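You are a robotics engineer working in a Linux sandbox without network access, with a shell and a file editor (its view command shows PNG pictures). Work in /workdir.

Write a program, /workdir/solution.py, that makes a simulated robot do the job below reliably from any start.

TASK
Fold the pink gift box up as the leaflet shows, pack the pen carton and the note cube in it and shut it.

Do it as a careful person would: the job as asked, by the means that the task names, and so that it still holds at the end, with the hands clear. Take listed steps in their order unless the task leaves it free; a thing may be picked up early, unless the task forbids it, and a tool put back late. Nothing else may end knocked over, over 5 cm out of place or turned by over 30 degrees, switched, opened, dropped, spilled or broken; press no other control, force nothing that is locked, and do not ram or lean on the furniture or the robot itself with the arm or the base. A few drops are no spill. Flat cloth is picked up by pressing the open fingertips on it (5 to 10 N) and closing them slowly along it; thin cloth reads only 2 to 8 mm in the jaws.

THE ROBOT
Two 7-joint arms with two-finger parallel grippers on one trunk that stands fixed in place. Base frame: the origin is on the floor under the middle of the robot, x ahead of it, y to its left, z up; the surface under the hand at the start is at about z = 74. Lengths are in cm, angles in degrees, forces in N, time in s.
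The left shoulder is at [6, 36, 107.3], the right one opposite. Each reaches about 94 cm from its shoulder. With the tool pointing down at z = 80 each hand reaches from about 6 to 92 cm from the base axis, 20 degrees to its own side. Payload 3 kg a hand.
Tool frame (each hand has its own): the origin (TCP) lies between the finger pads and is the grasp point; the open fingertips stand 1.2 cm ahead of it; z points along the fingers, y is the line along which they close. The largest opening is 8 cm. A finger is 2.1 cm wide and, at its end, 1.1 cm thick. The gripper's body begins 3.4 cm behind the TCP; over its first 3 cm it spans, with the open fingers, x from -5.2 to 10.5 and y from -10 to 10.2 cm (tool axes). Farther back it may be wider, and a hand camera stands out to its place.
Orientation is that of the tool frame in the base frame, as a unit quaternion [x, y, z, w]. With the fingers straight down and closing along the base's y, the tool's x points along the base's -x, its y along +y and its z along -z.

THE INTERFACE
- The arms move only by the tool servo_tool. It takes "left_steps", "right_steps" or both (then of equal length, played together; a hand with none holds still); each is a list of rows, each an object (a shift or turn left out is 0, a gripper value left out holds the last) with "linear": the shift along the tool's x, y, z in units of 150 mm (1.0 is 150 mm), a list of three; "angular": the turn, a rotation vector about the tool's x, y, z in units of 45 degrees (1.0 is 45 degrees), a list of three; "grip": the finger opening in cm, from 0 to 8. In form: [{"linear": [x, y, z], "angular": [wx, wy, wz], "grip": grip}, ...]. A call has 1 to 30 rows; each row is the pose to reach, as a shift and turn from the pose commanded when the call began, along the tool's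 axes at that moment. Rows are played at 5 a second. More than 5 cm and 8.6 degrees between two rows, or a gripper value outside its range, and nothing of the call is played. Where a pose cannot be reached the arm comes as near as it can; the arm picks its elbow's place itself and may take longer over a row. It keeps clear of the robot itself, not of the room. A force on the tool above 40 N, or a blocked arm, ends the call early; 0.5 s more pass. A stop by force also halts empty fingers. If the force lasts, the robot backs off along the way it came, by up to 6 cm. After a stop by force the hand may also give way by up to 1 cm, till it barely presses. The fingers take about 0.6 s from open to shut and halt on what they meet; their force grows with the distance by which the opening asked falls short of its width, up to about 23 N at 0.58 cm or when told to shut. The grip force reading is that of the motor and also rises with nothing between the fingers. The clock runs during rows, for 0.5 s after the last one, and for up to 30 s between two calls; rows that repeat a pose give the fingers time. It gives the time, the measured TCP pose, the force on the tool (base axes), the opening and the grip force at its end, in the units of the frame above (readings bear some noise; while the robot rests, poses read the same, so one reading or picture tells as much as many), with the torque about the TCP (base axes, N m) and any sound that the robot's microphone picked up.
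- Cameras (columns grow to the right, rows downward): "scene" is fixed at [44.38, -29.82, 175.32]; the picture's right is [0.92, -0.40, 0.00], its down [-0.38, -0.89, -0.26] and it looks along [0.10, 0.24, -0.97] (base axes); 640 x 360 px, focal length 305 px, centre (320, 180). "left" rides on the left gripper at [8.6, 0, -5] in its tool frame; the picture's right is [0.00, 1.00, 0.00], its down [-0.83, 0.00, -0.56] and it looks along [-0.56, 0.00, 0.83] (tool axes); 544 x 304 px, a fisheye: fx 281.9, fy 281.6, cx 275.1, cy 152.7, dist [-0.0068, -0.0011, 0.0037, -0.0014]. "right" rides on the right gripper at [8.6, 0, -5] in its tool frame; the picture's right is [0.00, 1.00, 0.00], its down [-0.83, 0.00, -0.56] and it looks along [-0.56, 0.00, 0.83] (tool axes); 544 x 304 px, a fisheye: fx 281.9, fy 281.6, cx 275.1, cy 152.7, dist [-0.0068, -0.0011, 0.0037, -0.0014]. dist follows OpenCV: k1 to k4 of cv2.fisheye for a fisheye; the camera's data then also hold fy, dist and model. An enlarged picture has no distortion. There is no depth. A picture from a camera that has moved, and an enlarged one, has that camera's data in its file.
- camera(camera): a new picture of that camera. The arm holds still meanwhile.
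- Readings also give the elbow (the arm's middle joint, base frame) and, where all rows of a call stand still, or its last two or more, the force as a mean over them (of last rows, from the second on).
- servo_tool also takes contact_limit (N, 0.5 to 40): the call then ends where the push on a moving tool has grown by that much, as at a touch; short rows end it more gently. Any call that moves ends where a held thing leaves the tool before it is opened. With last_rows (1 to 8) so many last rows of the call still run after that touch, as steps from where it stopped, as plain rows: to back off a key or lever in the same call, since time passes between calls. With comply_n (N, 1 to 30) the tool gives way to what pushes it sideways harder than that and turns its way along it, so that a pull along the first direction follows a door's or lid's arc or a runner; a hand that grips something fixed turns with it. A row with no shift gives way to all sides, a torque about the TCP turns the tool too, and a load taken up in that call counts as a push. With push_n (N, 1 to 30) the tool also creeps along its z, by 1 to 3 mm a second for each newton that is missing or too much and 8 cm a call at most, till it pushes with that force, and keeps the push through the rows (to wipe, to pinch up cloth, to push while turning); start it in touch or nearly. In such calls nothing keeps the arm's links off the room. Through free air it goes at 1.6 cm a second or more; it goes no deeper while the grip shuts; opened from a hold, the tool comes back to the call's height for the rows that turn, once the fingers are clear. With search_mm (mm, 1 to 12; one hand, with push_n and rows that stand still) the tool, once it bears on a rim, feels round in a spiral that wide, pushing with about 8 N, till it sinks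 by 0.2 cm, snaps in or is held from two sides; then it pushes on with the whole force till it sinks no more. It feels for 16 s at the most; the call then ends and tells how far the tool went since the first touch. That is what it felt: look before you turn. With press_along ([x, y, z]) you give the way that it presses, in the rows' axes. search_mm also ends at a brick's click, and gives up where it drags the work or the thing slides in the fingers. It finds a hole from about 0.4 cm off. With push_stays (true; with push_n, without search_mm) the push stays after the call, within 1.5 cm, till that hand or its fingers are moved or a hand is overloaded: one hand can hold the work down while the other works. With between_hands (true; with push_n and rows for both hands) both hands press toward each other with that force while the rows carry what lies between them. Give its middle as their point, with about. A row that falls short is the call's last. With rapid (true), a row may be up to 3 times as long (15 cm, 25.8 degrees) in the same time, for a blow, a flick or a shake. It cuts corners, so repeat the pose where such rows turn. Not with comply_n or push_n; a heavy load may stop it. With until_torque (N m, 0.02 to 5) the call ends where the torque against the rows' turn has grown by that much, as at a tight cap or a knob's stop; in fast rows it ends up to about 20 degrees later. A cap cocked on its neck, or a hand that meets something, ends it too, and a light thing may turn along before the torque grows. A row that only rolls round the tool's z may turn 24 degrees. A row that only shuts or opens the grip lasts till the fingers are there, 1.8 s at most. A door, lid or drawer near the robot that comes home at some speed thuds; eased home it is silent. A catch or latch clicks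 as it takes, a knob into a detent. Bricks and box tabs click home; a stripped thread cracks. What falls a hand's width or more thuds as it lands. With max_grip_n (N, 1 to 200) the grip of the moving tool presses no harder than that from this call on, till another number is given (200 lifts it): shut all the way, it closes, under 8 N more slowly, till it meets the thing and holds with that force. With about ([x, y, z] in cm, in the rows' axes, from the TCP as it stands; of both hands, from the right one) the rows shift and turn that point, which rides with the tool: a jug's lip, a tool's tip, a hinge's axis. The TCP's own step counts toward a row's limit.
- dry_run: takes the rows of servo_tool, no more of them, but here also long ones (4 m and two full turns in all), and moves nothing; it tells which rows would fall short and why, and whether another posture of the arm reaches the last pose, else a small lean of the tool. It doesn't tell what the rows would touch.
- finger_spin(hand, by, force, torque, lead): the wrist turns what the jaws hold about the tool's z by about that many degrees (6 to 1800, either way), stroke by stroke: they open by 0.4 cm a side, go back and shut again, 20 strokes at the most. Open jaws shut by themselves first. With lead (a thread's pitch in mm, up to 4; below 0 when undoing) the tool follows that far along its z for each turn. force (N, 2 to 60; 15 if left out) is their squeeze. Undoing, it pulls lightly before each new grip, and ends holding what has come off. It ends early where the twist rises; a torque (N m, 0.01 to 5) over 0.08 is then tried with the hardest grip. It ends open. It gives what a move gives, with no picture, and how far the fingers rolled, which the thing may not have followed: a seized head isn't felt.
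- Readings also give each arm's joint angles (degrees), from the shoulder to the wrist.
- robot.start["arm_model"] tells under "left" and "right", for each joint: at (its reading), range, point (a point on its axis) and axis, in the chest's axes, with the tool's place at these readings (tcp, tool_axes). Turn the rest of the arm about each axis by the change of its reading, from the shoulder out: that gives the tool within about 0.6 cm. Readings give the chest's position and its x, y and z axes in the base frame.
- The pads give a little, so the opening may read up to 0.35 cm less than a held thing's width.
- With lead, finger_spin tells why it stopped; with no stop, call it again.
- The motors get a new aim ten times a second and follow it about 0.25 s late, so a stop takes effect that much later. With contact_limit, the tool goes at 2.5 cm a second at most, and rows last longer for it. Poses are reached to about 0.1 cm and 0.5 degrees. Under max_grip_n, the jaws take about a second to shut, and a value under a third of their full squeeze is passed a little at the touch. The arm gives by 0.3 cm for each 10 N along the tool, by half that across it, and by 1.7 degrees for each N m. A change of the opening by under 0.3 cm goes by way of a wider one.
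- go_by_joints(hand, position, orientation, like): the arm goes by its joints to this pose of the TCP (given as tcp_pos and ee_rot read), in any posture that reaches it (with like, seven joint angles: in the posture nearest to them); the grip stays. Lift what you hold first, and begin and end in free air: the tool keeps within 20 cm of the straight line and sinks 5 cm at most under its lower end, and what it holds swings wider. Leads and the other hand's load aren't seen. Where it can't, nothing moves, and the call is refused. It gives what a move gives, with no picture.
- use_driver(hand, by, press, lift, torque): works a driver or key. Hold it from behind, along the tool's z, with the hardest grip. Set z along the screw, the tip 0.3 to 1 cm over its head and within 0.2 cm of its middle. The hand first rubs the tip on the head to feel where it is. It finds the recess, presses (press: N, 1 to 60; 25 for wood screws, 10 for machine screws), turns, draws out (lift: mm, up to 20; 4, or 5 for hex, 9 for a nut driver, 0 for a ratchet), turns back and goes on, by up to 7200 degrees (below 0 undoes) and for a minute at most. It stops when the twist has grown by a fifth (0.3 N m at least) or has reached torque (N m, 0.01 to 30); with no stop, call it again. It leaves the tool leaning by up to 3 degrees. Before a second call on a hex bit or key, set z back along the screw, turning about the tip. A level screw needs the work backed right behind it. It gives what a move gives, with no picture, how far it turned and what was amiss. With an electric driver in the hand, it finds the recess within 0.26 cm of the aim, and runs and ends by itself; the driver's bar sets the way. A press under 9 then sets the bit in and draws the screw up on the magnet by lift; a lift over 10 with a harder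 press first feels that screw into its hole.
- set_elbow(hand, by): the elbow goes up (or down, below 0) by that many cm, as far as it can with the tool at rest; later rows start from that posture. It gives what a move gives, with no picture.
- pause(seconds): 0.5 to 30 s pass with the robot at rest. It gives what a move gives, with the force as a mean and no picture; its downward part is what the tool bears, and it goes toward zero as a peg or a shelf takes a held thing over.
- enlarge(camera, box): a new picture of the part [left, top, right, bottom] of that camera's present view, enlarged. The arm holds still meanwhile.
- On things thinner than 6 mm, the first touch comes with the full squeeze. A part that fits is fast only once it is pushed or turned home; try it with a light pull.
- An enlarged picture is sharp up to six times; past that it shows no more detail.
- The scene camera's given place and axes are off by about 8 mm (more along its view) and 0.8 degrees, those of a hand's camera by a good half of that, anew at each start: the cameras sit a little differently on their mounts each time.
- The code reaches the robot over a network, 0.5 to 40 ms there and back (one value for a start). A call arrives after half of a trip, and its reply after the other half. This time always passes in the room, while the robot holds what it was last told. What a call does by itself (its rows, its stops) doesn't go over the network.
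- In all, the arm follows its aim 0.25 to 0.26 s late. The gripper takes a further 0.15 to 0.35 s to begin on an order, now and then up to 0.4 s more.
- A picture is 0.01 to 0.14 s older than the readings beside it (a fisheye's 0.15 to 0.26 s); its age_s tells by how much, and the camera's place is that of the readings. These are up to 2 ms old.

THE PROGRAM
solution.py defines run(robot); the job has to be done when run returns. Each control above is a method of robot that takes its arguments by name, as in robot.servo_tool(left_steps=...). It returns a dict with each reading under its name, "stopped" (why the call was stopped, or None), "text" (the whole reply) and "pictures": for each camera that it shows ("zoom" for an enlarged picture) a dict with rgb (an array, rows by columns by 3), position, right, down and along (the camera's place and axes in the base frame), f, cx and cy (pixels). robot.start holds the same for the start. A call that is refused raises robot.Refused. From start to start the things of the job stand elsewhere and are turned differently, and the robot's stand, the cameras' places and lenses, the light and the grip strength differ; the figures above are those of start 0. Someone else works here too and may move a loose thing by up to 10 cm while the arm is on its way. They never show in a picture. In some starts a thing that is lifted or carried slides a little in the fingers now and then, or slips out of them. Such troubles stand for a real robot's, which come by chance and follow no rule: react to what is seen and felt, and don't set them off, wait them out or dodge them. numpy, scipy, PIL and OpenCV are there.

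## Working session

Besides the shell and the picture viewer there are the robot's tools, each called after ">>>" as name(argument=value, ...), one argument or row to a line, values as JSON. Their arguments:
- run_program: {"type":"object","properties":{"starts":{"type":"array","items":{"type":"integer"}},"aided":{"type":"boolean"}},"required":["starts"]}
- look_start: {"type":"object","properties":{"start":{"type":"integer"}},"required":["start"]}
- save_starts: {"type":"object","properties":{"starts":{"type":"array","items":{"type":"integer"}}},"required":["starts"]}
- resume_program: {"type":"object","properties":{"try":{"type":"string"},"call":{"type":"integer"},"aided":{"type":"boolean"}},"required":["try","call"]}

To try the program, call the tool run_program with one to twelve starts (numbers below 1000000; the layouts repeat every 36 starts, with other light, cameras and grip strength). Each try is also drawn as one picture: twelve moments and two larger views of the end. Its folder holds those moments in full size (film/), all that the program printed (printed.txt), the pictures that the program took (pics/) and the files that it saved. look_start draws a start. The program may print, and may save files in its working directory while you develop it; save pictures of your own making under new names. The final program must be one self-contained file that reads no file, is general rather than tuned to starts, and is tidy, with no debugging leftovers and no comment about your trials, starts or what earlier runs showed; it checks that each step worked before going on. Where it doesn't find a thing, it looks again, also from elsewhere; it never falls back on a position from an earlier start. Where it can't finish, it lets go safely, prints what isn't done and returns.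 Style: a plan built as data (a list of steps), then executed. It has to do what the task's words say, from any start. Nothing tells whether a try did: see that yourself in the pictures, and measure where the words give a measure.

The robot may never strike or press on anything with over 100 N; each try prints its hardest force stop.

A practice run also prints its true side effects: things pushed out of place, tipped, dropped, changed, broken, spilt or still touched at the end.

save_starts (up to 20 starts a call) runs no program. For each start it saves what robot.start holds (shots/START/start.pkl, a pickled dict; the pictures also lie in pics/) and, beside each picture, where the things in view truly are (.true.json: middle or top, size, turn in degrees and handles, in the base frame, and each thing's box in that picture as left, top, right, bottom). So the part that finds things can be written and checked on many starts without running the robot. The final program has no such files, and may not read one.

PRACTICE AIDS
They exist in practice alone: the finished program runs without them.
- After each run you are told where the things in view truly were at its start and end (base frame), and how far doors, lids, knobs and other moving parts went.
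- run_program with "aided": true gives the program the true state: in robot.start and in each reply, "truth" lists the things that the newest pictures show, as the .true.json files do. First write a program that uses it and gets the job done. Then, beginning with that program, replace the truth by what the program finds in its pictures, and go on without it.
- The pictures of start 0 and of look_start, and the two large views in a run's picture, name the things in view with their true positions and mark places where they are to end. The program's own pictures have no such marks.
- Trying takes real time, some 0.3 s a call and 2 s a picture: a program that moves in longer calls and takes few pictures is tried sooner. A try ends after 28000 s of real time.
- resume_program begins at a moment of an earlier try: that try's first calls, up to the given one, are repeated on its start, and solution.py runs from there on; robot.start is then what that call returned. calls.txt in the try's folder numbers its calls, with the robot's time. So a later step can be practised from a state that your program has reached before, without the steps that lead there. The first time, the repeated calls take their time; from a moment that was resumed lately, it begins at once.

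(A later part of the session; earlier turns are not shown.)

```bash
cd /workdir; ls; ls src dev; wc -l src/*.py; cat dev/b.sh; cat dev/tail.py; cat dev/res.py; cat dev/l.sh
```

```text
__pycache__
dev
pics
runs
shots
solution.py
src
start0
dev:
b.sh
geo.py
ik.py
l.sh
layouts.pkl
lib0.py
mk.sh
mock.py
res.py
show.py
st1.py
tail.py
util.py

src:
a_model.py
b_vision.py
c_arms.py
d_job.py
e_fold.py
f_close.py
z_plan.py
  141 src/a_model.py
  184 src/b_vision.py
  155 src/c_arms.py
  365 src/d_job.py
  320 src/e_fold.py
  196 src/f_close.py
   50 src/z_plan.py
 1411 total
#!/bin/bash
# build solution.py = src/* + dev tail + stdin ; "final" = no tail
cd /workdir
if [ "$1" = final ]; then cat src/*.py > solution.py; else cat src/*.py dev/tail.py - > solution.py; fi
python3 -m py_compile solution.py

# ======== DEV TAIL
import pickle,traceback,time as _t
np.set_printoptions(precision=2,suppress=True,linewidth=220)
def log(*a): print(*a,file=open('log.txt','a'))
class Spy:
    def __init__(s,r,n0=0): s.r=r; s.start=r.start; s.Refused=r.Refused; s.n=n0; s.T={}; s.seen=[]; s.job=None; s.note(r.start); s.verbose=True; s.t=0
    def note(s,r):
        t=r.get('truth')
        if t:
            if isinstance(t,dict): t=t.get('things',[])
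            s.seen=[]
            for x in t:
                n=x['name'].replace('pink gift box ','').replace('pink gift box','box'); s.T[n]=x; s.seen.append(n)
    def __getattr__(s,name):
        f=getattr(s.r,name)
        def call(**k):
            r=f(**k); s.n+=1; s.note(r); s.t=r.get('time_s',s.t)
            if name in('servo_tool','go_by_joints','set_elbow'):
                msg=[l[:150] for l in r['text'].split('\n') if not l.startswith(('time_s','left_','right_','chest','left joints','right joints','stops so far'))]
                msg=['TOUCH' if 'as much as was asked' in m else m for m in msg]
                B=s.job.box or ROOM; o=[]
                for h in ('left','right'):
                    if h+'_steps' in k or k.get('hand')==h:
                        R=Rotation.from_quat(r[h+'_ee_rot']); F=about('z',-B.yaw).apply(r[h+'_contact_force'])
                        q=B.local(np.array(r[h+'_tcp_pos'])+R.apply(TIP)); o.append(f"{h[0]}({q[0]:.1f},{q[1]:.1f},{q[2]:.{2 if abs(q[2])<.7 else 1}f})"+(f" F{F.round()}" if np.linalg.norm(F)>2.5 else '')+f" g{r[h+'_finger_gap']}"+(f" J{np.round(r[h+'_joint angles']).astype(int)}" if msg and msg!=['TOUCH'] else ''))
                log('!' if msg and msg!=['TOUCH'] else ' ',f'#{s.n}',*o,*msg,s.angles())
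            return r
        return call
    def angles(s,full=False):
        A={''.join(w[0] for w in n.split()):round(s.T[n]['now']) for n in sorted(s.seen) if 'now' in s.T[n]}
        old=s.__dict__.setdefault('old',{}); d={k:v for k,v in A.items() if abs(v-old.get(k,0))>(-1 if full and v else 1)}; old.update(d)
        b=s.T.get('box'); bb=b and (b['centre'][0],b['centre'][1],b['yaw'],b['tilt']); out=''
        if bb and (full or np.abs(np.subtract(bb,s.__dict__.get('ob',(0,0,0,0)))).max()>.25): s.ob=bb; out='box%s '%(bb,)
        return out+' '.join(f'{k}={v}' for k,v in d.items())
def _wrap(name,show):
    f=globals()[name]
    def g(*a,**k):
        r=f(*a,**k); log('   ',name,show(a,r)); return r
    globals()[name]=g
def _err(p,n,per=360):
    t=SPY.T.get(n)
    return np.array(p).round(1) if not t else f"{np.array(p).round(1)} err {np.array([p.x-t['centre'][0],p.y-t['centre'][1],wrapped(p.yaw-t['yaw'],per)]).round(1)}"
_wrap('fit_box',lambda a,r:f"{_err(r[0],'box')} share {r[2]:.2f} { {k:round(r[1][k]) for k in a[2]} }")
_wrap('calibrate',lambda a,r:f"{_err(r[0],'box')} share {r[1]:.2f} {a[2][LEFT]} {a[2][RIGHT]}")
_wrap('fit_item',lambda a,r:f"{_err(r[0],a[0].name,a[0].period)} share {r[1]:.2f}")
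_wrap('search_item',lambda a,r:f"{a[0].name} {_err(r[1],a[0].name,a[0].period)} score {r[0]:.2f}")
def dev(robot,first=0,last=None,state=None,n0=0,plan=None,peek=True):
    global SPY
    SPY=Spy(robot,n0); job=SPY.job=Job(SPY)
    if state:
        import base64,zlib
        S=pickle.loads(zlib.decompress(base64.b64decode(state)))
        for k in ('box','edge_place','flat_place','work_place'): S[k]=Place(*S[k])
        S['items']={it:Place(*S['items'][it.name]) for it in ITEMS}
        job.arms.aim={s:Way(p,Rotation.from_quat(q)) for s,(p,q) in S.pop('aim').items()}
        S['anchor']=S['anchor'] and Anchor(job,*S['anchor']); job.__dict__.update(S)
    for number,(title,step,*d) in list(enumerate(plan or PLAN))[first:last]:
        if job.table is not None:
            S={k:v for k,v in job.__dict__.items() if k not in('robot','arms')}
            for k in ('box','edge_place','flat_place','work_place'): S[k]=tuple(S[k])
            S['items']={it.name:tuple(p) for it,p in job.items.items()}; S['aim']={s:(w.tip,w.turn.as_quat()) for s,w in job.arms.aim.items()}
            S['anchor']=job.anchor and (job.anchor.side,job.anchor.u,job.anchor.lean)
            pickle.dump(S,open(f'state_{number}_{SPY.n}.pkl','wb'))
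        n=SPY.n
        if peek and number>4: SPY.camera(camera='scene')
        log(f'== {number} {title} after call {n} t={SPY.t}',SPY.angles(True))
        try: step(job,*d)
        except Exception as e:
            log('FAILED',number,title,repr(e),traceback.format_exc()[-700:] if not isinstance(e,Failed) else ''); print('FAILED',title,e); break
        if step is survey: log('   places',np.array([job.edge_place,job.flat_place,job.work_place])[:,:2].round(1).tolist())
    else:
        if peek: SPY.camera(camera='scene')
        log('== END',SPY.n,SPY.t,SPY.angles(True))
    return job
import sys,glob,base64,zlib,subprocess
# usage: res.py <try> <step number in that try> [last] [step number now]
t,k=sys.argv[1],int(sys.argv[2]); last=sys.argv[3] if len(sys.argv)>3 else 'None'; now=sys.argv[4] if len(sys.argv)>4 else k
f=sorted(glob.glob(f'/workdir/runs/{t}/state_{k}_*.pkl'))[0]; n=int(f.split('_')[-1][:-4])
S=base64.b64encode(zlib.compress(open(f,'rb').read())).decode()
subprocess.run(['/workdir/dev/b.sh'],input=f"def run(robot): dev(robot,{now},{last},'{S}',{n})\n",text=True); print('resume',t,'call',n)
#!/bin/bash
# l.sh N [v]: logs of the last N tries (v = every call)
cd /workdir; for d in $(ls -d runs/* | tail -${1:-1}); do echo $d; if [ "$2" = v ]; then cut -c1-${3:-170} $d/log.txt; else grep -v -E '^  #|search_item' $d/log.txt | cut -c1-${3:-190}; fi; done
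```

```bash
cd /workdir; cat src/a_model.py src/c_arms.py
```

```text
"""Fold the flat gift box, pack the pen carton and the note cube, and shut the lid.

Lengths are in cm and angles in degrees. The box frame has its origin on the table under the
middle of the box floor, u toward the right side wall, v toward the lid and z up. A hand and
the side of the box that it works on share a sign: LEFT is -1 and RIGHT is +1.
"""
from collections import namedtuple
from contextlib import suppress
from itertools import product

import cv2
import numpy as np
from scipy import ndimage
from scipy.optimize import least_squares
from scipy.spatial.transform import Rotation

LEFT, RIGHT = -1, 1
SIDES = (LEFT, RIGHT)
NAME = {LEFT: "left", RIGHT: "right"}
TABLE = 74.0
SQUARE = -90.0


class Failed(Exception):
    """A step did not have the result that the next one needs."""


class Blocked(Failed):
    """A hand ran into something."""


def require(condition, complaint):
    if not condition:
        raise Failed(complaint)


def cos_sin(angle):
    return np.cos(np.radians(angle)), np.sin(np.radians(angle))


def about(axis, angle):
    return Rotation.from_euler(axis, angle, degrees=True)


def wrapped(angle, period=360.0):
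    return (angle + period / 2) % period - period / 2


def sweep(start, end, step):
    """Values from start to end, both included, at most step apart."""
    return np.linspace(start, end, int(np.ceil(abs(end - start) / step)) + 1)


class Place(namedtuple("Place", "x y yaw")):
    """Where a thing lies on the table."""

    def point(self, local):
        """Base coordinates of points given in the thing's own frame."""
        c, s = cos_sin(self.yaw)
        return np.asarray(local, float) @ np.array([[c, s, 0], [-s, c, 0], [0, 0, 1]]) + (self.x, self.y, TABLE)

    def local(self, point):
        c, s = cos_sin(self.yaw)
        return (np.asarray(point, float) - (self.x, self.y, TABLE)) @ np.array([[c, -s, 0], [s, c, 0], [0, 0, 1]])

    def distance(self, other):
        return np.hypot(self.x - other.x, self.y - other.y)


# ---------------------------------------------------------------- the shapes of the things

CARD = 0.3
HALF_DEPTH, HALF_WIDTH, WALL, LID = 5.9, 9.83, 5.5, 11.45


def dense(corners, step=0.7):
    """A closed outline with points at most step apart."""
    corners = np.asarray(corners, float)
    return np.vstack([np.linspace(a, b, int(np.ceil(np.linalg.norm(b - a) / step)), endpoint=False)
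                      for a, b in zip(corners, np.roll(corners, -1, 0))])


def mirrored(half):
    return half + [(-u, v) for u, v in reversed(half)]


def blank_panels():
    """Each panel's parent, a point on its crease, the crease's axis and its outline when flat."""
    panels = {
        "floor": (None, (0, 0), (1, 0), mirrored([(9.83, -5.9), (9.83, 5.9)])),
        "front": ("floor", (0, -5.9), (-1, 0), mirrored([(9.49, -5.9), (9.49, -11.4), (1.1, -11.4), (0.6, -10.5)])),
        "back": ("floor", (0, 5.9), (1, 0), mirrored([(9.49, 5.9), (9.49, 11.4)])),
        "lid": ("back", (0, 11.4), (1, 0), mirrored([(8.7, 11.4), (8.7, 22.85)])),
        "flap": ("lid", (0, 22.85), (1, 0), mirrored([(8.2, 22.85), (8.2, 26.0), (7.7, 27.2), (6.5, 27.72)])),
    }
    ear = [(9.49, 6.15), (14.9, 6.15), (14.85, 9.7), (12.4, 11.05), (9.49, 11.2)]
    sided = {
        "front ear": ("front", 9.49, [(u, -v) for u, v in ear]),
        "back ear": ("back", 9.49, ear),
        "wing": ("lid", 8.7, [(8.7, 11.6), (10.2, 12.3), (11.8, 13.9), (13.25, 16.5), (13.25, 20.6), (8.7, 22.35)]),
        "outer": ("floor", 9.83, [(9.83, -5.9), (15.33, -5.9), (15.33, 5.9), (9.83, 5.9)]),
        "rim": ("outer", 15.33, [(15.33, -5.9), (16.0, -5.6), (16.0, 5.6), (15.33, 5.9)]),
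        "inner": ("rim", 16.0, [(16.0, -5.6), (21.45, -5.3), (21.45, 5.3), (16.0, 5.6)]),
    }
    for side in SIDES:
        for name, (parent, crease, outline) in sided.items():
            parent = (parent, side) if parent in sided else parent
            panels[name, side] = (parent, (side * crease, 0), (0, -side), [(side * u, v) for u, v in outline])
    return {name: (parent, np.array([*point, 0.0]), np.array([*axis, 0.0]), np.pad(dense(outline), ((0, 0), (0, 1))))
            for name, (parent, point, axis, outline) in panels.items()}


PANELS = blank_panels()


def box_faces(place, folds, eye):
    """The outline of each panel's face that is turned to the eye, for these crease angles."""
    frames, faces = {None: (np.eye(3), np.array([0, 0, CARD / 2]))}, []
    eye = place.local(eye)
    for name, (parent, point, axis, outline) in PANELS.items():
        turn, shift = frames[parent]
        fold = cv2.Rodrigues(axis * np.radians(folds.get(name, 0.0)))[0]
        turn, shift = frames[name] = turn @ fold, shift + turn @ (point - fold @ point)
        facing = np.clip((eye - shift) @ turn[:, 2], -1, 1) * CARD / 2
        faces.append(place.point(outline @ turn.T + shift + facing * turn[:, 2]))
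    return faces


def block_faces(size):
    """The six outlines of a block that stands on the table."""
    x, y = size[0] / 2, size[1] / 2
    low = np.array([(-x, -y, 0), (x, -y, 0), (x, y, 0), (-x, y, 0)])
    high = low + (0, 0, size[2])
    sides = [[low[k - 1], low[k], high[k], high[k - 1]] for k in range(4)]
    return [dense(face, 0.4) for face in (low, high, *sides)]


Item = namedtuple("Item", "name size colour period hand")
PEN = Item("pen carton", (15.0, 4.2, 1.7), "blue", 180, LEFT)
CUBE = Item("note cube", (5.1, 5.1, 2.4), "yellow", 90, RIGHT)
ITEMS = (PEN, CUBE)


# ---------------------------------------------------------------- moving

Way = namedtuple("Way", "tip turn grip", defaults=(None, None, None))
Way.__doc__ = "A place for the fingertips, an orientation and an opening; what is left out stays."
STILL = Way()
TIP = np.array([0, 0, 1.2])
DOWN = Rotation.from_quat([0, 1, 0, 0])
SHOULDER = {LEFT: np.array([6.0, 36.0]), RIGHT: np.array([6.0, -36.0])}
EASY_REACH, HAND_LENGTH = 76.5, 22.0
EASY_POSTURE = [10, 10, 0, 125, 0, 40, 10]


def hand_axes(fingers, camera):
    """The orientation with the fingers along one direction and the camera on the side of the other."""
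    z = np.array(fingers, float) / np.linalg.norm(fingers)
    y = np.cross(z, camera) / np.linalg.norm(np.cross(z, camera))
    return Rotation.from_matrix(np.stack([np.cross(y, z), y, z], 1))


def upright(u, v):
    return hand_axes((0, 0, -1), (u, v, 0))


def from_side(side, pitch):
    c, s = cos_sin(pitch)
    return hand_axes((-side * c, 0, -s), (0, 0, 1))


def from_front(pitch):
    c, s = cos_sin(pitch)
    return hand_axes((0, c, -s), (0, 1, 0))


def along_wall(side, angle, lean=0.0):
    """Jaws astride a front wall that stands at this angle, with the camera out to one side."""
    c, s = cos_sin(angle)
    return hand_axes((0, c, -s), (side, 0, 0)) * about("y", -lean)


FACING = upright(0, -1)


def tilt_and_roll(side, turn):
    """An orientation as a tilt from straight down and a roll that lies within the wrist's range."""
    fingers = turn.apply([0, 0, 1])
    axis = np.cross([0, 0, -1], fingers)
    tilt = axis / (np.linalg.norm(axis) + 1e-12) * np.degrees(np.arctan2(np.linalg.norm(axis), -fingers[2]))
    camera = (Rotation.from_rotvec(-tilt, degrees=True) * turn).apply([1, 0, 0])
    return np.array([*tilt[:2], wrapped(np.degrees(np.arctan2(-side * camera[1], -camera[0])) - 55) + 55])


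def orientation(side, values):
    return Rotation.from_rotvec([*values[:2], 0], degrees=True) * about("z", side * values[2]) * DOWN


def reaching(side, point):
    """The tilt that keeps the wrist within easy reach while the fingertips are at this point."""
    out = np.asarray(point)[:2] - SHOULDER[side]
    angle = np.arcsin(np.clip((np.linalg.norm(out) - EASY_REACH) / HAND_LENGTH, 0, 0.6))
    return Rotation.from_rotvec(np.array([out[1], -out[0], 0]) / np.linalg.norm(out) * angle)


class Arms:
    """Turns paths of Ways into rows, and keeps track of what each hand was last told."""

    def __init__(self, robot):
        self.robot, self.reading = robot, robot.start
        self.aim = {side: self.pose(side) for side in SIDES}

    def pose(self, side):
        turn = Rotation.from_quat(self.reading[NAME[side] + "_ee_rot"])
        return Way(np.array(self.reading[NAME[side] + "_tcp_pos"]) + turn.apply(TIP), turn)

    def gap(self, side):
        return self.reading[NAME[side] + "_finger_gap"]

    def force(self, side):
        return np.array(self.reading[NAME[side] + "_contact_force"])

    def shifted(self, side, shift, grip=None):
        return Way(self.aim[side].tip + shift, None, grip)

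    def rows(self, side, path, speed):
        tip, turn, _ = self.aim[side]
        rows = []
        for way in path:
            next_tip, next_turn = (tip if way.tip is None else way.tip), (turn if way.turn is None else way.turn)
            start, end = tilt_and_roll(side, turn), tilt_and_roll(side, next_turn)
            swing = np.linalg.norm(end[:2] - start[:2]) * 0.4 + np.linalg.norm(end - start)
            count = max(1, int(np.ceil(max(np.linalg.norm(next_tip - tip) / speed, swing / 8.4) - 1e-6)))
            rows += [Way(tip + (next_tip - tip) * part, orientation(side, start + (end - start) * part), way.grip)
                     for part in np.arange(1, count + 1) / count]
            tip, turn = next_tip, next_turn
        return rows

    def steps(self, side, rows):
        tip, turn, _ = self.aim[side]
        steps = []
        for row in rows:
            shift = row.tip - row.turn.apply(TIP) - tip + turn.apply(TIP)
            steps.append({"linear": (turn.inv().apply(shift) / 15).tolist(),
                          "angular": ((turn.inv() * row.turn).as_rotvec(degrees=True) / 45).tolist()})
            if row.grip is not None:
                steps[-1]["grip"] = float(np.clip(row.grip, 0, 8))
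        return steps

    def together(self, paths, speed=4.5, **options):
        """Play a path for each hand, at most speed cm a row. Tells whether the paths were played to their end."""
        rows = {side: self.rows(side, path, speed) for side, path in paths.items()}
        count = max(map(len, rows.values()))
        rows = {side: own + own[-1:] * (count - len(own)) for side, own in rows.items()}
        for first in range(0, count, 30):
            chunk = {side: own[first:first + 30] for side, own in rows.items()}
            self.reading = self.robot.servo_tool(
                **{NAME[side] + "_steps": self.steps(side, own) for side, own in chunk.items()}, **options)
            stop = self.reading["stopped"] or ""
            short = "short by" in self.reading["text"] or "as far as the arm can" in self.reading["text"]
            self.aim.update({side: self.pose(side) if stop or short else own[-1] for side, own in chunk.items()})
            require(not short, "a pose is out of the arm's reach")
            if stop and "as much as was asked" not in stop and "left the tool" not in stop:
                raise Blocked("the hand was blocked")
            if stop:
                return False
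        return True

    def move(self, side, *path, speed=4.5, **options):
        return self.together({side: list(path)}, speed, **options)

    def settle(self, paths, speed=4.5):
        """Play paths that end in free air, and go on from where the hands then truly are."""
        self.together({side: [*path, STILL, STILL] for side, path in paths.items()}, speed)
        for side in paths:
            self.aim[side] = Way(self.pose(side).tip, self.aim[side].turn)

    def stage(self, side, *path, speed=4.5):
        self.settle({side: path}, speed)

    def grip(self, side, opening):
        """Open or shut the jaws and give the opening that they reach."""
        if not self.move(side, *[Way(grip=opening)] * 3):
            self.move(side, *[Way(grip=opening)] * 3)
        return self.gap(side)

    def wait(self, seconds):
        self.reading = self.robot.pause(seconds=seconds)

    def ease(self, side):
        """Give the arm its usual posture again if elbow or wrist have wandered; the hand stays where it is."""
        joints = self.reading[NAME[side] + "_joint angles"]
        if max(abs(joints[2]), abs(joints[4])) > 30:
            tip, turn, _ = self.aim[side]
            self.reading = self.robot.go_by_joints(hand=NAME[side], position=(tip - turn.apply(TIP)).tolist(),
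                                                   orientation=turn.as_quat().tolist(), like=EASY_POSTURE)
```

```bash
cd /workdir; cat src/d_job.py
```

```text
# ---------------------------------------------------------------- what is known of the scene

ROOM = Place(0.0, 0.0, SQUARE)
GRASP_DEPTH = 0.95
HAND_OUTLINES = [dense([(-x0, -y, 0), (x1, -y, 0), (x1, y, 0), (-x0, y, 0)], 3)
                 for x0, x1, y in ((2.5, 2.5, 10.3), (5.5, 11, 2), (5, 5, 5))]


class Job:
    def __init__(self, robot):
        self.robot, self.arms = robot, Arms(robot)
        self.mounts = {LEFT: np.zeros(6), RIGHT: np.zeros(6), "scene": np.zeros(6)}
        self.box, self.folds, self.anchor = None, {}, None
        self.items = {}
        self.table = self.furniture = self.front = None
        self.edge_place = self.flat_place = self.work_place = None

    def at(self, u, v, z, turn=None, grip=None, frame=None):
        """A Way given in the box frame."""
        frame = frame or self.box
        return Way(frame.point((u, v, z)), turn and about("z", frame.yaw) * turn, grip)

    def look(self, camera):
        name = NAME.get(camera, camera)
        return View(self.robot.camera(camera=name)["pictures"][name], self.mounts[camera])

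    def look_with_both(self):
        return [self.look(side) for side in SIDES]

    def overview(self, x, y, height, spread, outward):
        """Pictures from both hands, held high on either side of a spot."""
        self.arms.settle({side: [self.at(side * spread - y, x, height, upright(side, 0) if outward else FACING, 8, ROOM)]
                          for side in SIDES})
        return self.look_with_both()

    def locate_blank(self, views):
        place, _, share = fit_box(self.box, {}, {}, views)
        if share < 0.6:
            score, place = search_blank(views + [self.look("scene")])
            place, _, share = fit_box(place, {}, {}, views)
        require(share > 0.5, "the flat box is not in sight")
        self.box = place


def first_gap(line, coordinates):
    """The coordinate at which a line of map cells first leaves the table."""
    return coordinates[np.argmin(np.append(line[:-1], False))]


def survey(job):
    """Find the blank, the two things and the free part of the table, and calibrate the hand cameras."""
    views = [View(job.robot.start["pictures"][NAME.get(camera, camera)], mount) for camera, mount in job.mounts.items()]
    for x, y in ((38, 0), (50, 12), (50, -12)):
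        first = job.overview(x, y, 36, 24, outward=False)
        views += first + [job.look("scene")]
        score, job.box = search_blank(views)
        if score > 0.6:
            break
    require(score > 0.6, "the flat box is not in sight")
    x, y, _ = job.box.point((0, 4, 0))
    second = job.overview(min(x, 62), np.clip(y, -10, 15), 28, 23, outward=True)
    third = job.overview(min(x - 2, 62), np.clip(y, -10, 15), 16, 16, outward=False)
    views += second + third
    job.box = search_blank(second)[1]
    job.box, share = calibrate(job.box, first + second + third, job.mounts)
    require(share > 0.6, "the flat box does not match its pattern")

    blank = footprint(box_faces(job.box, {}, (0, 0, 200))) > 0
    job.table = table_top(views, blank)
    row, column = np.searchsorted(MAP_X, x), np.searchsorted(MAP_Y, y)
    own = table_top(second, blank)
    front = np.median([first_gap(own[row::-1, c], MAP_X[row::-1]) for c in range(column - 50, column + 50)]) + CELL / 2
    rows = np.flatnonzero((MAP_X > front + 8) & (MAP_X < front + 32))
    left = np.median([first_gap(job.table[r, column:], MAP_Y[column:]) for r in rows])
    right = np.percentile([first_gap(job.table[r, column::-1], MAP_Y[column::-1]) for r in rows], 70)
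    middle = min(max(0.0, right + 51), left - 36)
    back = np.percentile([first_gap(job.table[row:, c], MAP_X[row:]) for c in np.flatnonzero(abs(MAP_Y - middle) < 14)], 30)
    job.furniture = ~job.table & (MAP[..., 0] > front + 6) & (MAP[..., 1] < left - 4)
    job.furniture = ndimage.binary_opening(job.furniture, np.ones((5, 5)))
    job.front, job.edge_place = front, Place(np.clip(38.5, front + 8.4, front + 9.6), middle, SQUARE)
    job.flat_place = Place(max(front + 6, min(47.0, back - 36)), middle, SQUARE)
    job.work_place = Place(max(front + 7.5, min(50.0, back - 29)), middle, SQUARE)
    for item in ITEMS:
        job.items[item] = find_item(job, item, views)


# ---------------------------------------------------------------- the pen carton and the note cube

def find_item(job, item, views):
    """Search these pictures for the item; failing that, look again from other places."""
    for x, y in ((None, None), (45, -item.hand * 12), (62, -item.hand * 12), (50, item.hand * 8)):
        if x is not None:
            views = job.overview(x, y, 36, 24, outward=False) + [job.look("scene")]
        score, place = search_item(item, views, job.table)
        if score > 0.5:
            return place
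    raise Failed(f"the {item.name} is not in sight")


def grasp_turn(job, item, place, roll, lean):
    """Of the ways to straddle the item, the one clear of the furniture and nearest to the given roll."""
    furniture = ndimage.binary_dilation(job.furniture, iterations=4)

    def cost(heading):
        own = tilt_and_roll(item.hand, upright(*cos_sin(heading)))[2]
        body = footprint([Place(place.x, place.y, heading).point(outline) for outline in HAND_OUTLINES])
        return abs(own - roll) + 1000 * (not -80 < own < 200) + 3 * (furniture & (body > 0)).sum()

    heading = min(place.yaw + np.arange(0, 360, item.period), key=cost)
    return upright(*cos_sin(heading)) * about("y", -lean)


def needed_lean(job, item, place, roll):
    """How far the hand must lean about its closing line to reach the item."""
    turn = grasp_turn(job, item, place, roll, 0)
    out = np.array([place.x, place.y]) - SHOULDER[item.hand]
    share = -turn.apply([1, 0, 0])[:2] @ out / np.linalg.norm(out)
    lacking = max(0.0, np.linalg.norm(out) - EASY_REACH) / HAND_LENGTH
    return np.sign(share) * np.degrees(np.arcsin(min(0.55, lacking / max(abs(share), 0.3))))


def holding(job, item):
    return abs(job.arms.gap(item.hand) - item.size[1] + 0.1) < 0.45


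def hover_over(job, item, roll, lean):
    """Bring the open hand over the item, following it if it has been moved."""
    arms, side = job.arms, item.hand
    for _ in range(5):
        place = job.items[item]
        tilt = max(lean, needed_lean(job, item, place, roll), key=abs)
        turn = grasp_turn(job, item, place, roll, tilt)
        above = Way(place.point((0, 0, 1)) - 12 * turn.apply([0, 0, 1]), turn, 8)
        arms.stage(side, Way(np.append(above.tip[:2], max(above.tip[2], arms.aim[side].tip[2])), turn, 8), above)
        view = job.look(side)
        score, seen = search_item(item, [view], job.table)
        seen, share = fit_item(item, seen, [view])
        if score < 0.5 or share < 0.4:
            job.items[item] = find_item(job, item, [view, job.look("scene")])
            continue
        job.items[item] = seen
        if seen.distance(place) < 2.5 and abs(wrapped(seen.yaw - place.yaw, item.period)) < 15:
            return about("z", wrapped(seen.yaw - place.yaw, item.period)) * turn, tilt
    raise Failed(f"the {item.name} cannot be made out")


def pick_up(job, item, roll, lean=0.0):
    """Grasp the item across its middle and lift it a little. Gives the hand's lean."""
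    arms, side = job.arms, item.hand
    for _ in range(4):
        turn, tilt = hover_over(job, item, roll, lean)
        place, depth = job.items[item], item.size[2] - GRASP_DEPTH
        arms.move(side, Way(place.point((0, 0, 4.5)), turn))
        if arms.move(side, Way(place.point((0, 0, depth))), speed=1.5, contact_limit=8):
            arms.grip(side, 0)
            if holding(job, item) and arms.move(side, Way(place.point((0, 0, 4.5))), speed=2) and holding(job, item):
                return tilt
        arms.grip(side, 8)
        arms.move(side, arms.shifted(side, (0, 0, 10)))
    raise Failed(f"the {item.name} cannot be picked up")


def free_spot(job, item, taken):
    """Where the item can wait, off the taken cells: where it lies, or else the nearest such place."""
    now, work = job.items[item], job.work_place
    room = ndimage.distance_transform_edt(~job.furniture) * CELL
    handy = (room > 7.5) & (item.hand * (work.y - MAP[..., 1]) > 22)
    handy &= np.linalg.norm(MAP - SHOULDER[item.hand], axis=-1) < EASY_REACH
    outline = block_faces(item.size)[0]
    cell = np.searchsorted(MAP_X, now.x), np.searchsorted(MAP_Y, now.y)
    if handy[cell] and room[cell] > 11 and not (taken & (footprint([now.point(outline)]) > 0)).any():
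        return now
    barred = ndimage.binary_dilation(taken, iterations=2) | ~ndimage.binary_erosion(job.table, iterations=2)
    spots = []
    for yaw in (0, 90):
        shape = footprint([Place(0, 0, yaw).point(outline)], (-8, -8), (33, 33))
        free = handy & (cv2.dilate(barred.astype(np.uint8), shape) == 0)
        spots += [(np.hypot(x - now.x, y - now.y) + 0.15 * x + 8 * max(0, 12 - own), Place(x, y, yaw))
                  for (x, y), own in zip(MAP[free], room[free])]
    require(spots, f"there is no room for the {item.name}")
    return min(spots)[1]


def taken_cells(job):
    """The cells that the blank and the low-reaching hands will pass over."""
    route = blank_route(job)
    faces = [face for place in route[:-4:3] + route[-4:] for face in box_faces(place, {}, (0, 0, 200))]
    aside, behind = abs(MAP[..., 1] - job.work_place.y), MAP[..., 0] - job.work_place.x
    lanes = (aside < 35.5) & (behind < 12) | (aside < 25) & (behind < 16)
    return ndimage.binary_dilation(footprint(faces) > 0, iterations=7) | lanes


def set_aside(job, item):
    """Move the item out of the way of the folding, unless it already is."""
    arms, side = job.arms, item.hand
    for _ in range(4):
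        spot = free_spot(job, item, taken_cells(job))
        if spot is job.items[item]:
            return
        lean = pick_up(job, item, 20)
        turn = grasp_turn(job, item, spot, tilt_and_roll(side, arms.aim[side].turn)[2], lean)
        if arms.move(side, Way(spot.point((0, 0, 4)), turn), speed=3) and holding(job, item):
            arms.move(side, Way(spot.point((0, 0, item.size[2] - GRASP_DEPTH + 0.05))), speed=1, contact_limit=6)
        arms.grip(side, 8)
        arms.stage(side, arms.shifted(side, (0, 0, 14)))
        view = job.look(side)
        job.items[item] = fit_item(item, find_item(job, item, [view]), [view])[0]
        if job.items[item].distance(spot) < 1.2:
            return
    raise Failed(f"the {item.name} cannot be set aside")


# ---------------------------------------------------------------- bringing the blank to the table's edge

BLANK_MIDDLE = (0, 5, 0)
FINGER, SKIM = 1.3, 0.13
PUSH_POINTS = [((-17.8, 5.55), (0, -1)), ((18.5, -5.45), (0, 1)), ((8.2, 24.8), (-1, 0)),
               ((-14.87, -8.6), (1, 0)), ((11.3, -11.1), (0, 1)), ((13.25, 18.5), (-1, 0))]
PIVOTS = [(u, v, 0) for u in (-7, -3.5, 0, 3.5, 7) for v in (-3, 0.5, 4, 8.5, 14)]
Turn = namedtuple("Turn", "side pivot finger push places")


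def turned(place, pivot, angle):
    yaw = place.yaw + angle
    return Place(*(place.point(pivot) - Place(0, 0, yaw).point(pivot))[:2], yaw)


def plan_turn(job, box):
    """The best stroke for turning the blank toward square: one hand is the pivot, the other pushes an edge round.

    A fingertip that grazes the table jams when it moves away from its shoulder, so the stroke ends before it would.
    PUSH_POINTS holds points of the outline with the way to push there, for a turn to the left.
    """
    needed = wrapped(SQUARE - box.yaw)
    side = LEFT if needed > 0 else RIGHT
    goal, turns = job.edge_place.point(BLANK_MIDDLE), []
    leeway = max(2.0, abs(box.point(BLANK_MIDDLE)[1] - goal[1]))
    for (point, push), pivot in product(PUSH_POINTS, PIVOTS):
        point, push = (np.array([-side * u, v, 0]) for u, v in (point, push))
        finger, pin, places = point - FINGER * push, box.point(pivot), []
        if -side * np.cross(point - pivot, push)[2] < 14 or pin[0] < job.front + 3:
            continue
        for angle in sweep(0, needed, 2):
            place = turned(box, pivot, angle)
            arm, out = place.point(finger) - pin, place.point(finger)[:2] - SHOULDER[side]
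            away = side * (arm[1] * out[0] - arm[0] * out[1]) / np.linalg.norm(arm) / np.linalg.norm(out)
            if away > -0.15 or np.linalg.norm(out) > EASY_REACH + 4 or -side * arm[1] < 17:
                break
            places.append(place)
            off = place.point(BLANK_MIDDLE) - goal
            cost = 12 * max(0, 1.5 - off[0]) + 8 * max(0, off[0] - 9, abs(off[1]) - leeway) + np.linalg.norm(off) - abs(angle)
            if abs(angle) >= min(10, abs(needed)):
                turns.append((cost - 15 * (angle == needed), Turn(side, pivot, finger, push, places[:])))
    require(turns, "the flat box cannot be turned from where it lies")
    return min(turns, key=lambda entry: entry[0])[1]


def askew(box):
    return abs(wrapped(box.yaw - SQUARE)) > 7


def pull_goal(job, box):
    """Where a pull can take the square blank: to the edge, and toward the middle as far as the fingertips slide."""
    slant = 2 * max(0.0, box.x - job.edge_place.x)
    return job.edge_place._replace(y=box.y + np.clip(job.edge_place.y - box.y, -slant, slant))


def blank_route(job):
    """The places that the blank will pass on its way to the edge and from there to the working place."""
    places = [job.box]
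    while askew(places[-1]):
        places += plan_turn(job, places[-1]).places
    return places + [pull_goal(job, places[-1]), job.flat_place, job.work_place]


def fingertip(side, point, height):
    """Shut fingers whose lowest corner is at this height over a point of the table."""
    turn = reaching(side, point) * about("z", SQUARE) * upright(side, 0)
    return Way(np.array([*point[:2], TABLE + height + 1.08 * abs(turn.as_matrix()[2, :2]).sum()]), turn, 0)


def set_fingertips_down(job, points):
    """Lower both hands till they hover at these points, unless a last look shows that the blank has been moved."""
    arms, before = job.arms, job.box
    arms.settle({side: [fingertip(side, points[side], 12)] for side in SIDES})
    for side in SIDES:
        arms.ease(side)
    job.locate_blank(job.look_with_both())
    if job.box.distance(before) > 0.6 or abs(wrapped(job.box.yaw - before.yaw)) > 2:
        return False
    arms.settle({side: [fingertip(side, points[side], 1.2)] for side in SIDES})
    arms.settle({side: [fingertip(side, points[side], 0.55)] for side in SIDES}, 0.3)
    return True


def skim(job, paths):
    """Lead fingertips through these points, clear of the table but below the card's top, trimming their height often."""
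    arms, count = job.arms, len(next(iter(paths.values())))
    cuts = [0, 1, 2, *range(4, count, 4), count]
    for first, last in zip(cuts, cuts[1:]):
        ways = {side: [fingertip(side, point, SKIM) for point in path[first:last]] for side, path in paths.items()}
        if not arms.together(ways, 0.45, contact_limit=15):
            return
        for side in paths:
            high = arms.pose(side).tip[2] - arms.aim[side].tip[2]
            if high > 0.08 and arms.force(side)[2] > 3:
                return
            arms.aim[side].tip[2] += 0.8 * high


def line(start, end, step=0.8):
    return np.linspace(start, end, max(3, len(sweep(0, np.linalg.norm(np.subtract(end, start)), step))))


def turn_blank(job):
    side, pivot, finger, push, places = plan_turn(job, job.box)
    start, pin = job.box.point(finger - 1.4 * push), job.box.point(pivot)
    if set_fingertips_down(job, {side: start, -side: pin}):
        job.arms.move(-side, fingertip(-side, pin, CARD - 0.2), speed=0.2)
        job.box = places[-1]
        skim(job, {side: [*line(start, places[0].point(finger)), *(place.point(finger) for place in places[1:])]})


def pull_blank(job):
    """Draw the blank forward with a fingertip behind each side flap, which also squares it."""
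    goal = pull_goal(job, job.box)
    x = max(job.box.point((side * 17.5, 8.2, 0))[0] for side in SIDES)
    y = job.box.point((0, x - job.box.x, 0))[1]
    starts = {side: (x, y - side * 17.5) for side in SIDES}
    if set_fingertips_down(job, starts):
        job.box = goal
        paths = [line(starts[side], goal.point((side * 17.5, 6.65, 0))[:2]) for side in SIDES]
        count = max(map(len, paths))
        skim(job, {side: np.linspace(path[0], path[-1], count) for side, path in zip(SIDES, paths)})


def push_blank_back(job):
    """Push on the front wall's edge, from beyond the table, when too much of the blank hangs over."""
    arms, goal = job.arms, job.box._replace(x=job.edge_place.x)
    arms.stage(RIGHT, job.at(14, -10, 13, upright(0.5, 1), 6), job.at(0, -13, 4, upright(0, 1)))
    arms.move(RIGHT, job.at(0, -13, -0.5), job.at(0, -12.45, -0.5, frame=goal), STILL, speed=0.6)
    arms.move(RIGHT, job.at(0, -13, 1, frame=goal), job.at(0, -13, 10, frame=goal), job.at(14, -8, 13, upright(0.5, 1)))
    job.box = goal


def slide_to_edge(job):
    """Turn the blank square and slide it till its front wall hangs over the table's edge."""
    arms = job.arms
    for _ in range(14):
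        if askew(job.box):
            stroke = turn_blank
        elif job.box.x > min(job.edge_place.x + 0.8, job.front + 10):
            stroke = pull_blank
        elif job.box.x < min(job.edge_place.x - 0.6, max(job.front + 6, 37)):
            stroke = push_blank_back
        else:
            return
        with suppress(Blocked):
            stroke(job)
        arms.settle({side: [arms.shifted(side, (0, 0, max(0, TABLE + 12 - arms.aim[side].tip[2]))),
                            fingertip(side, job.box.point(BLANK_MIDDLE) - (0, side * 19, 0), 14)] for side in SIDES})
        job.locate_blank(job.look_with_both())
    raise Failed("the flat box cannot be slid to the table's edge")
```

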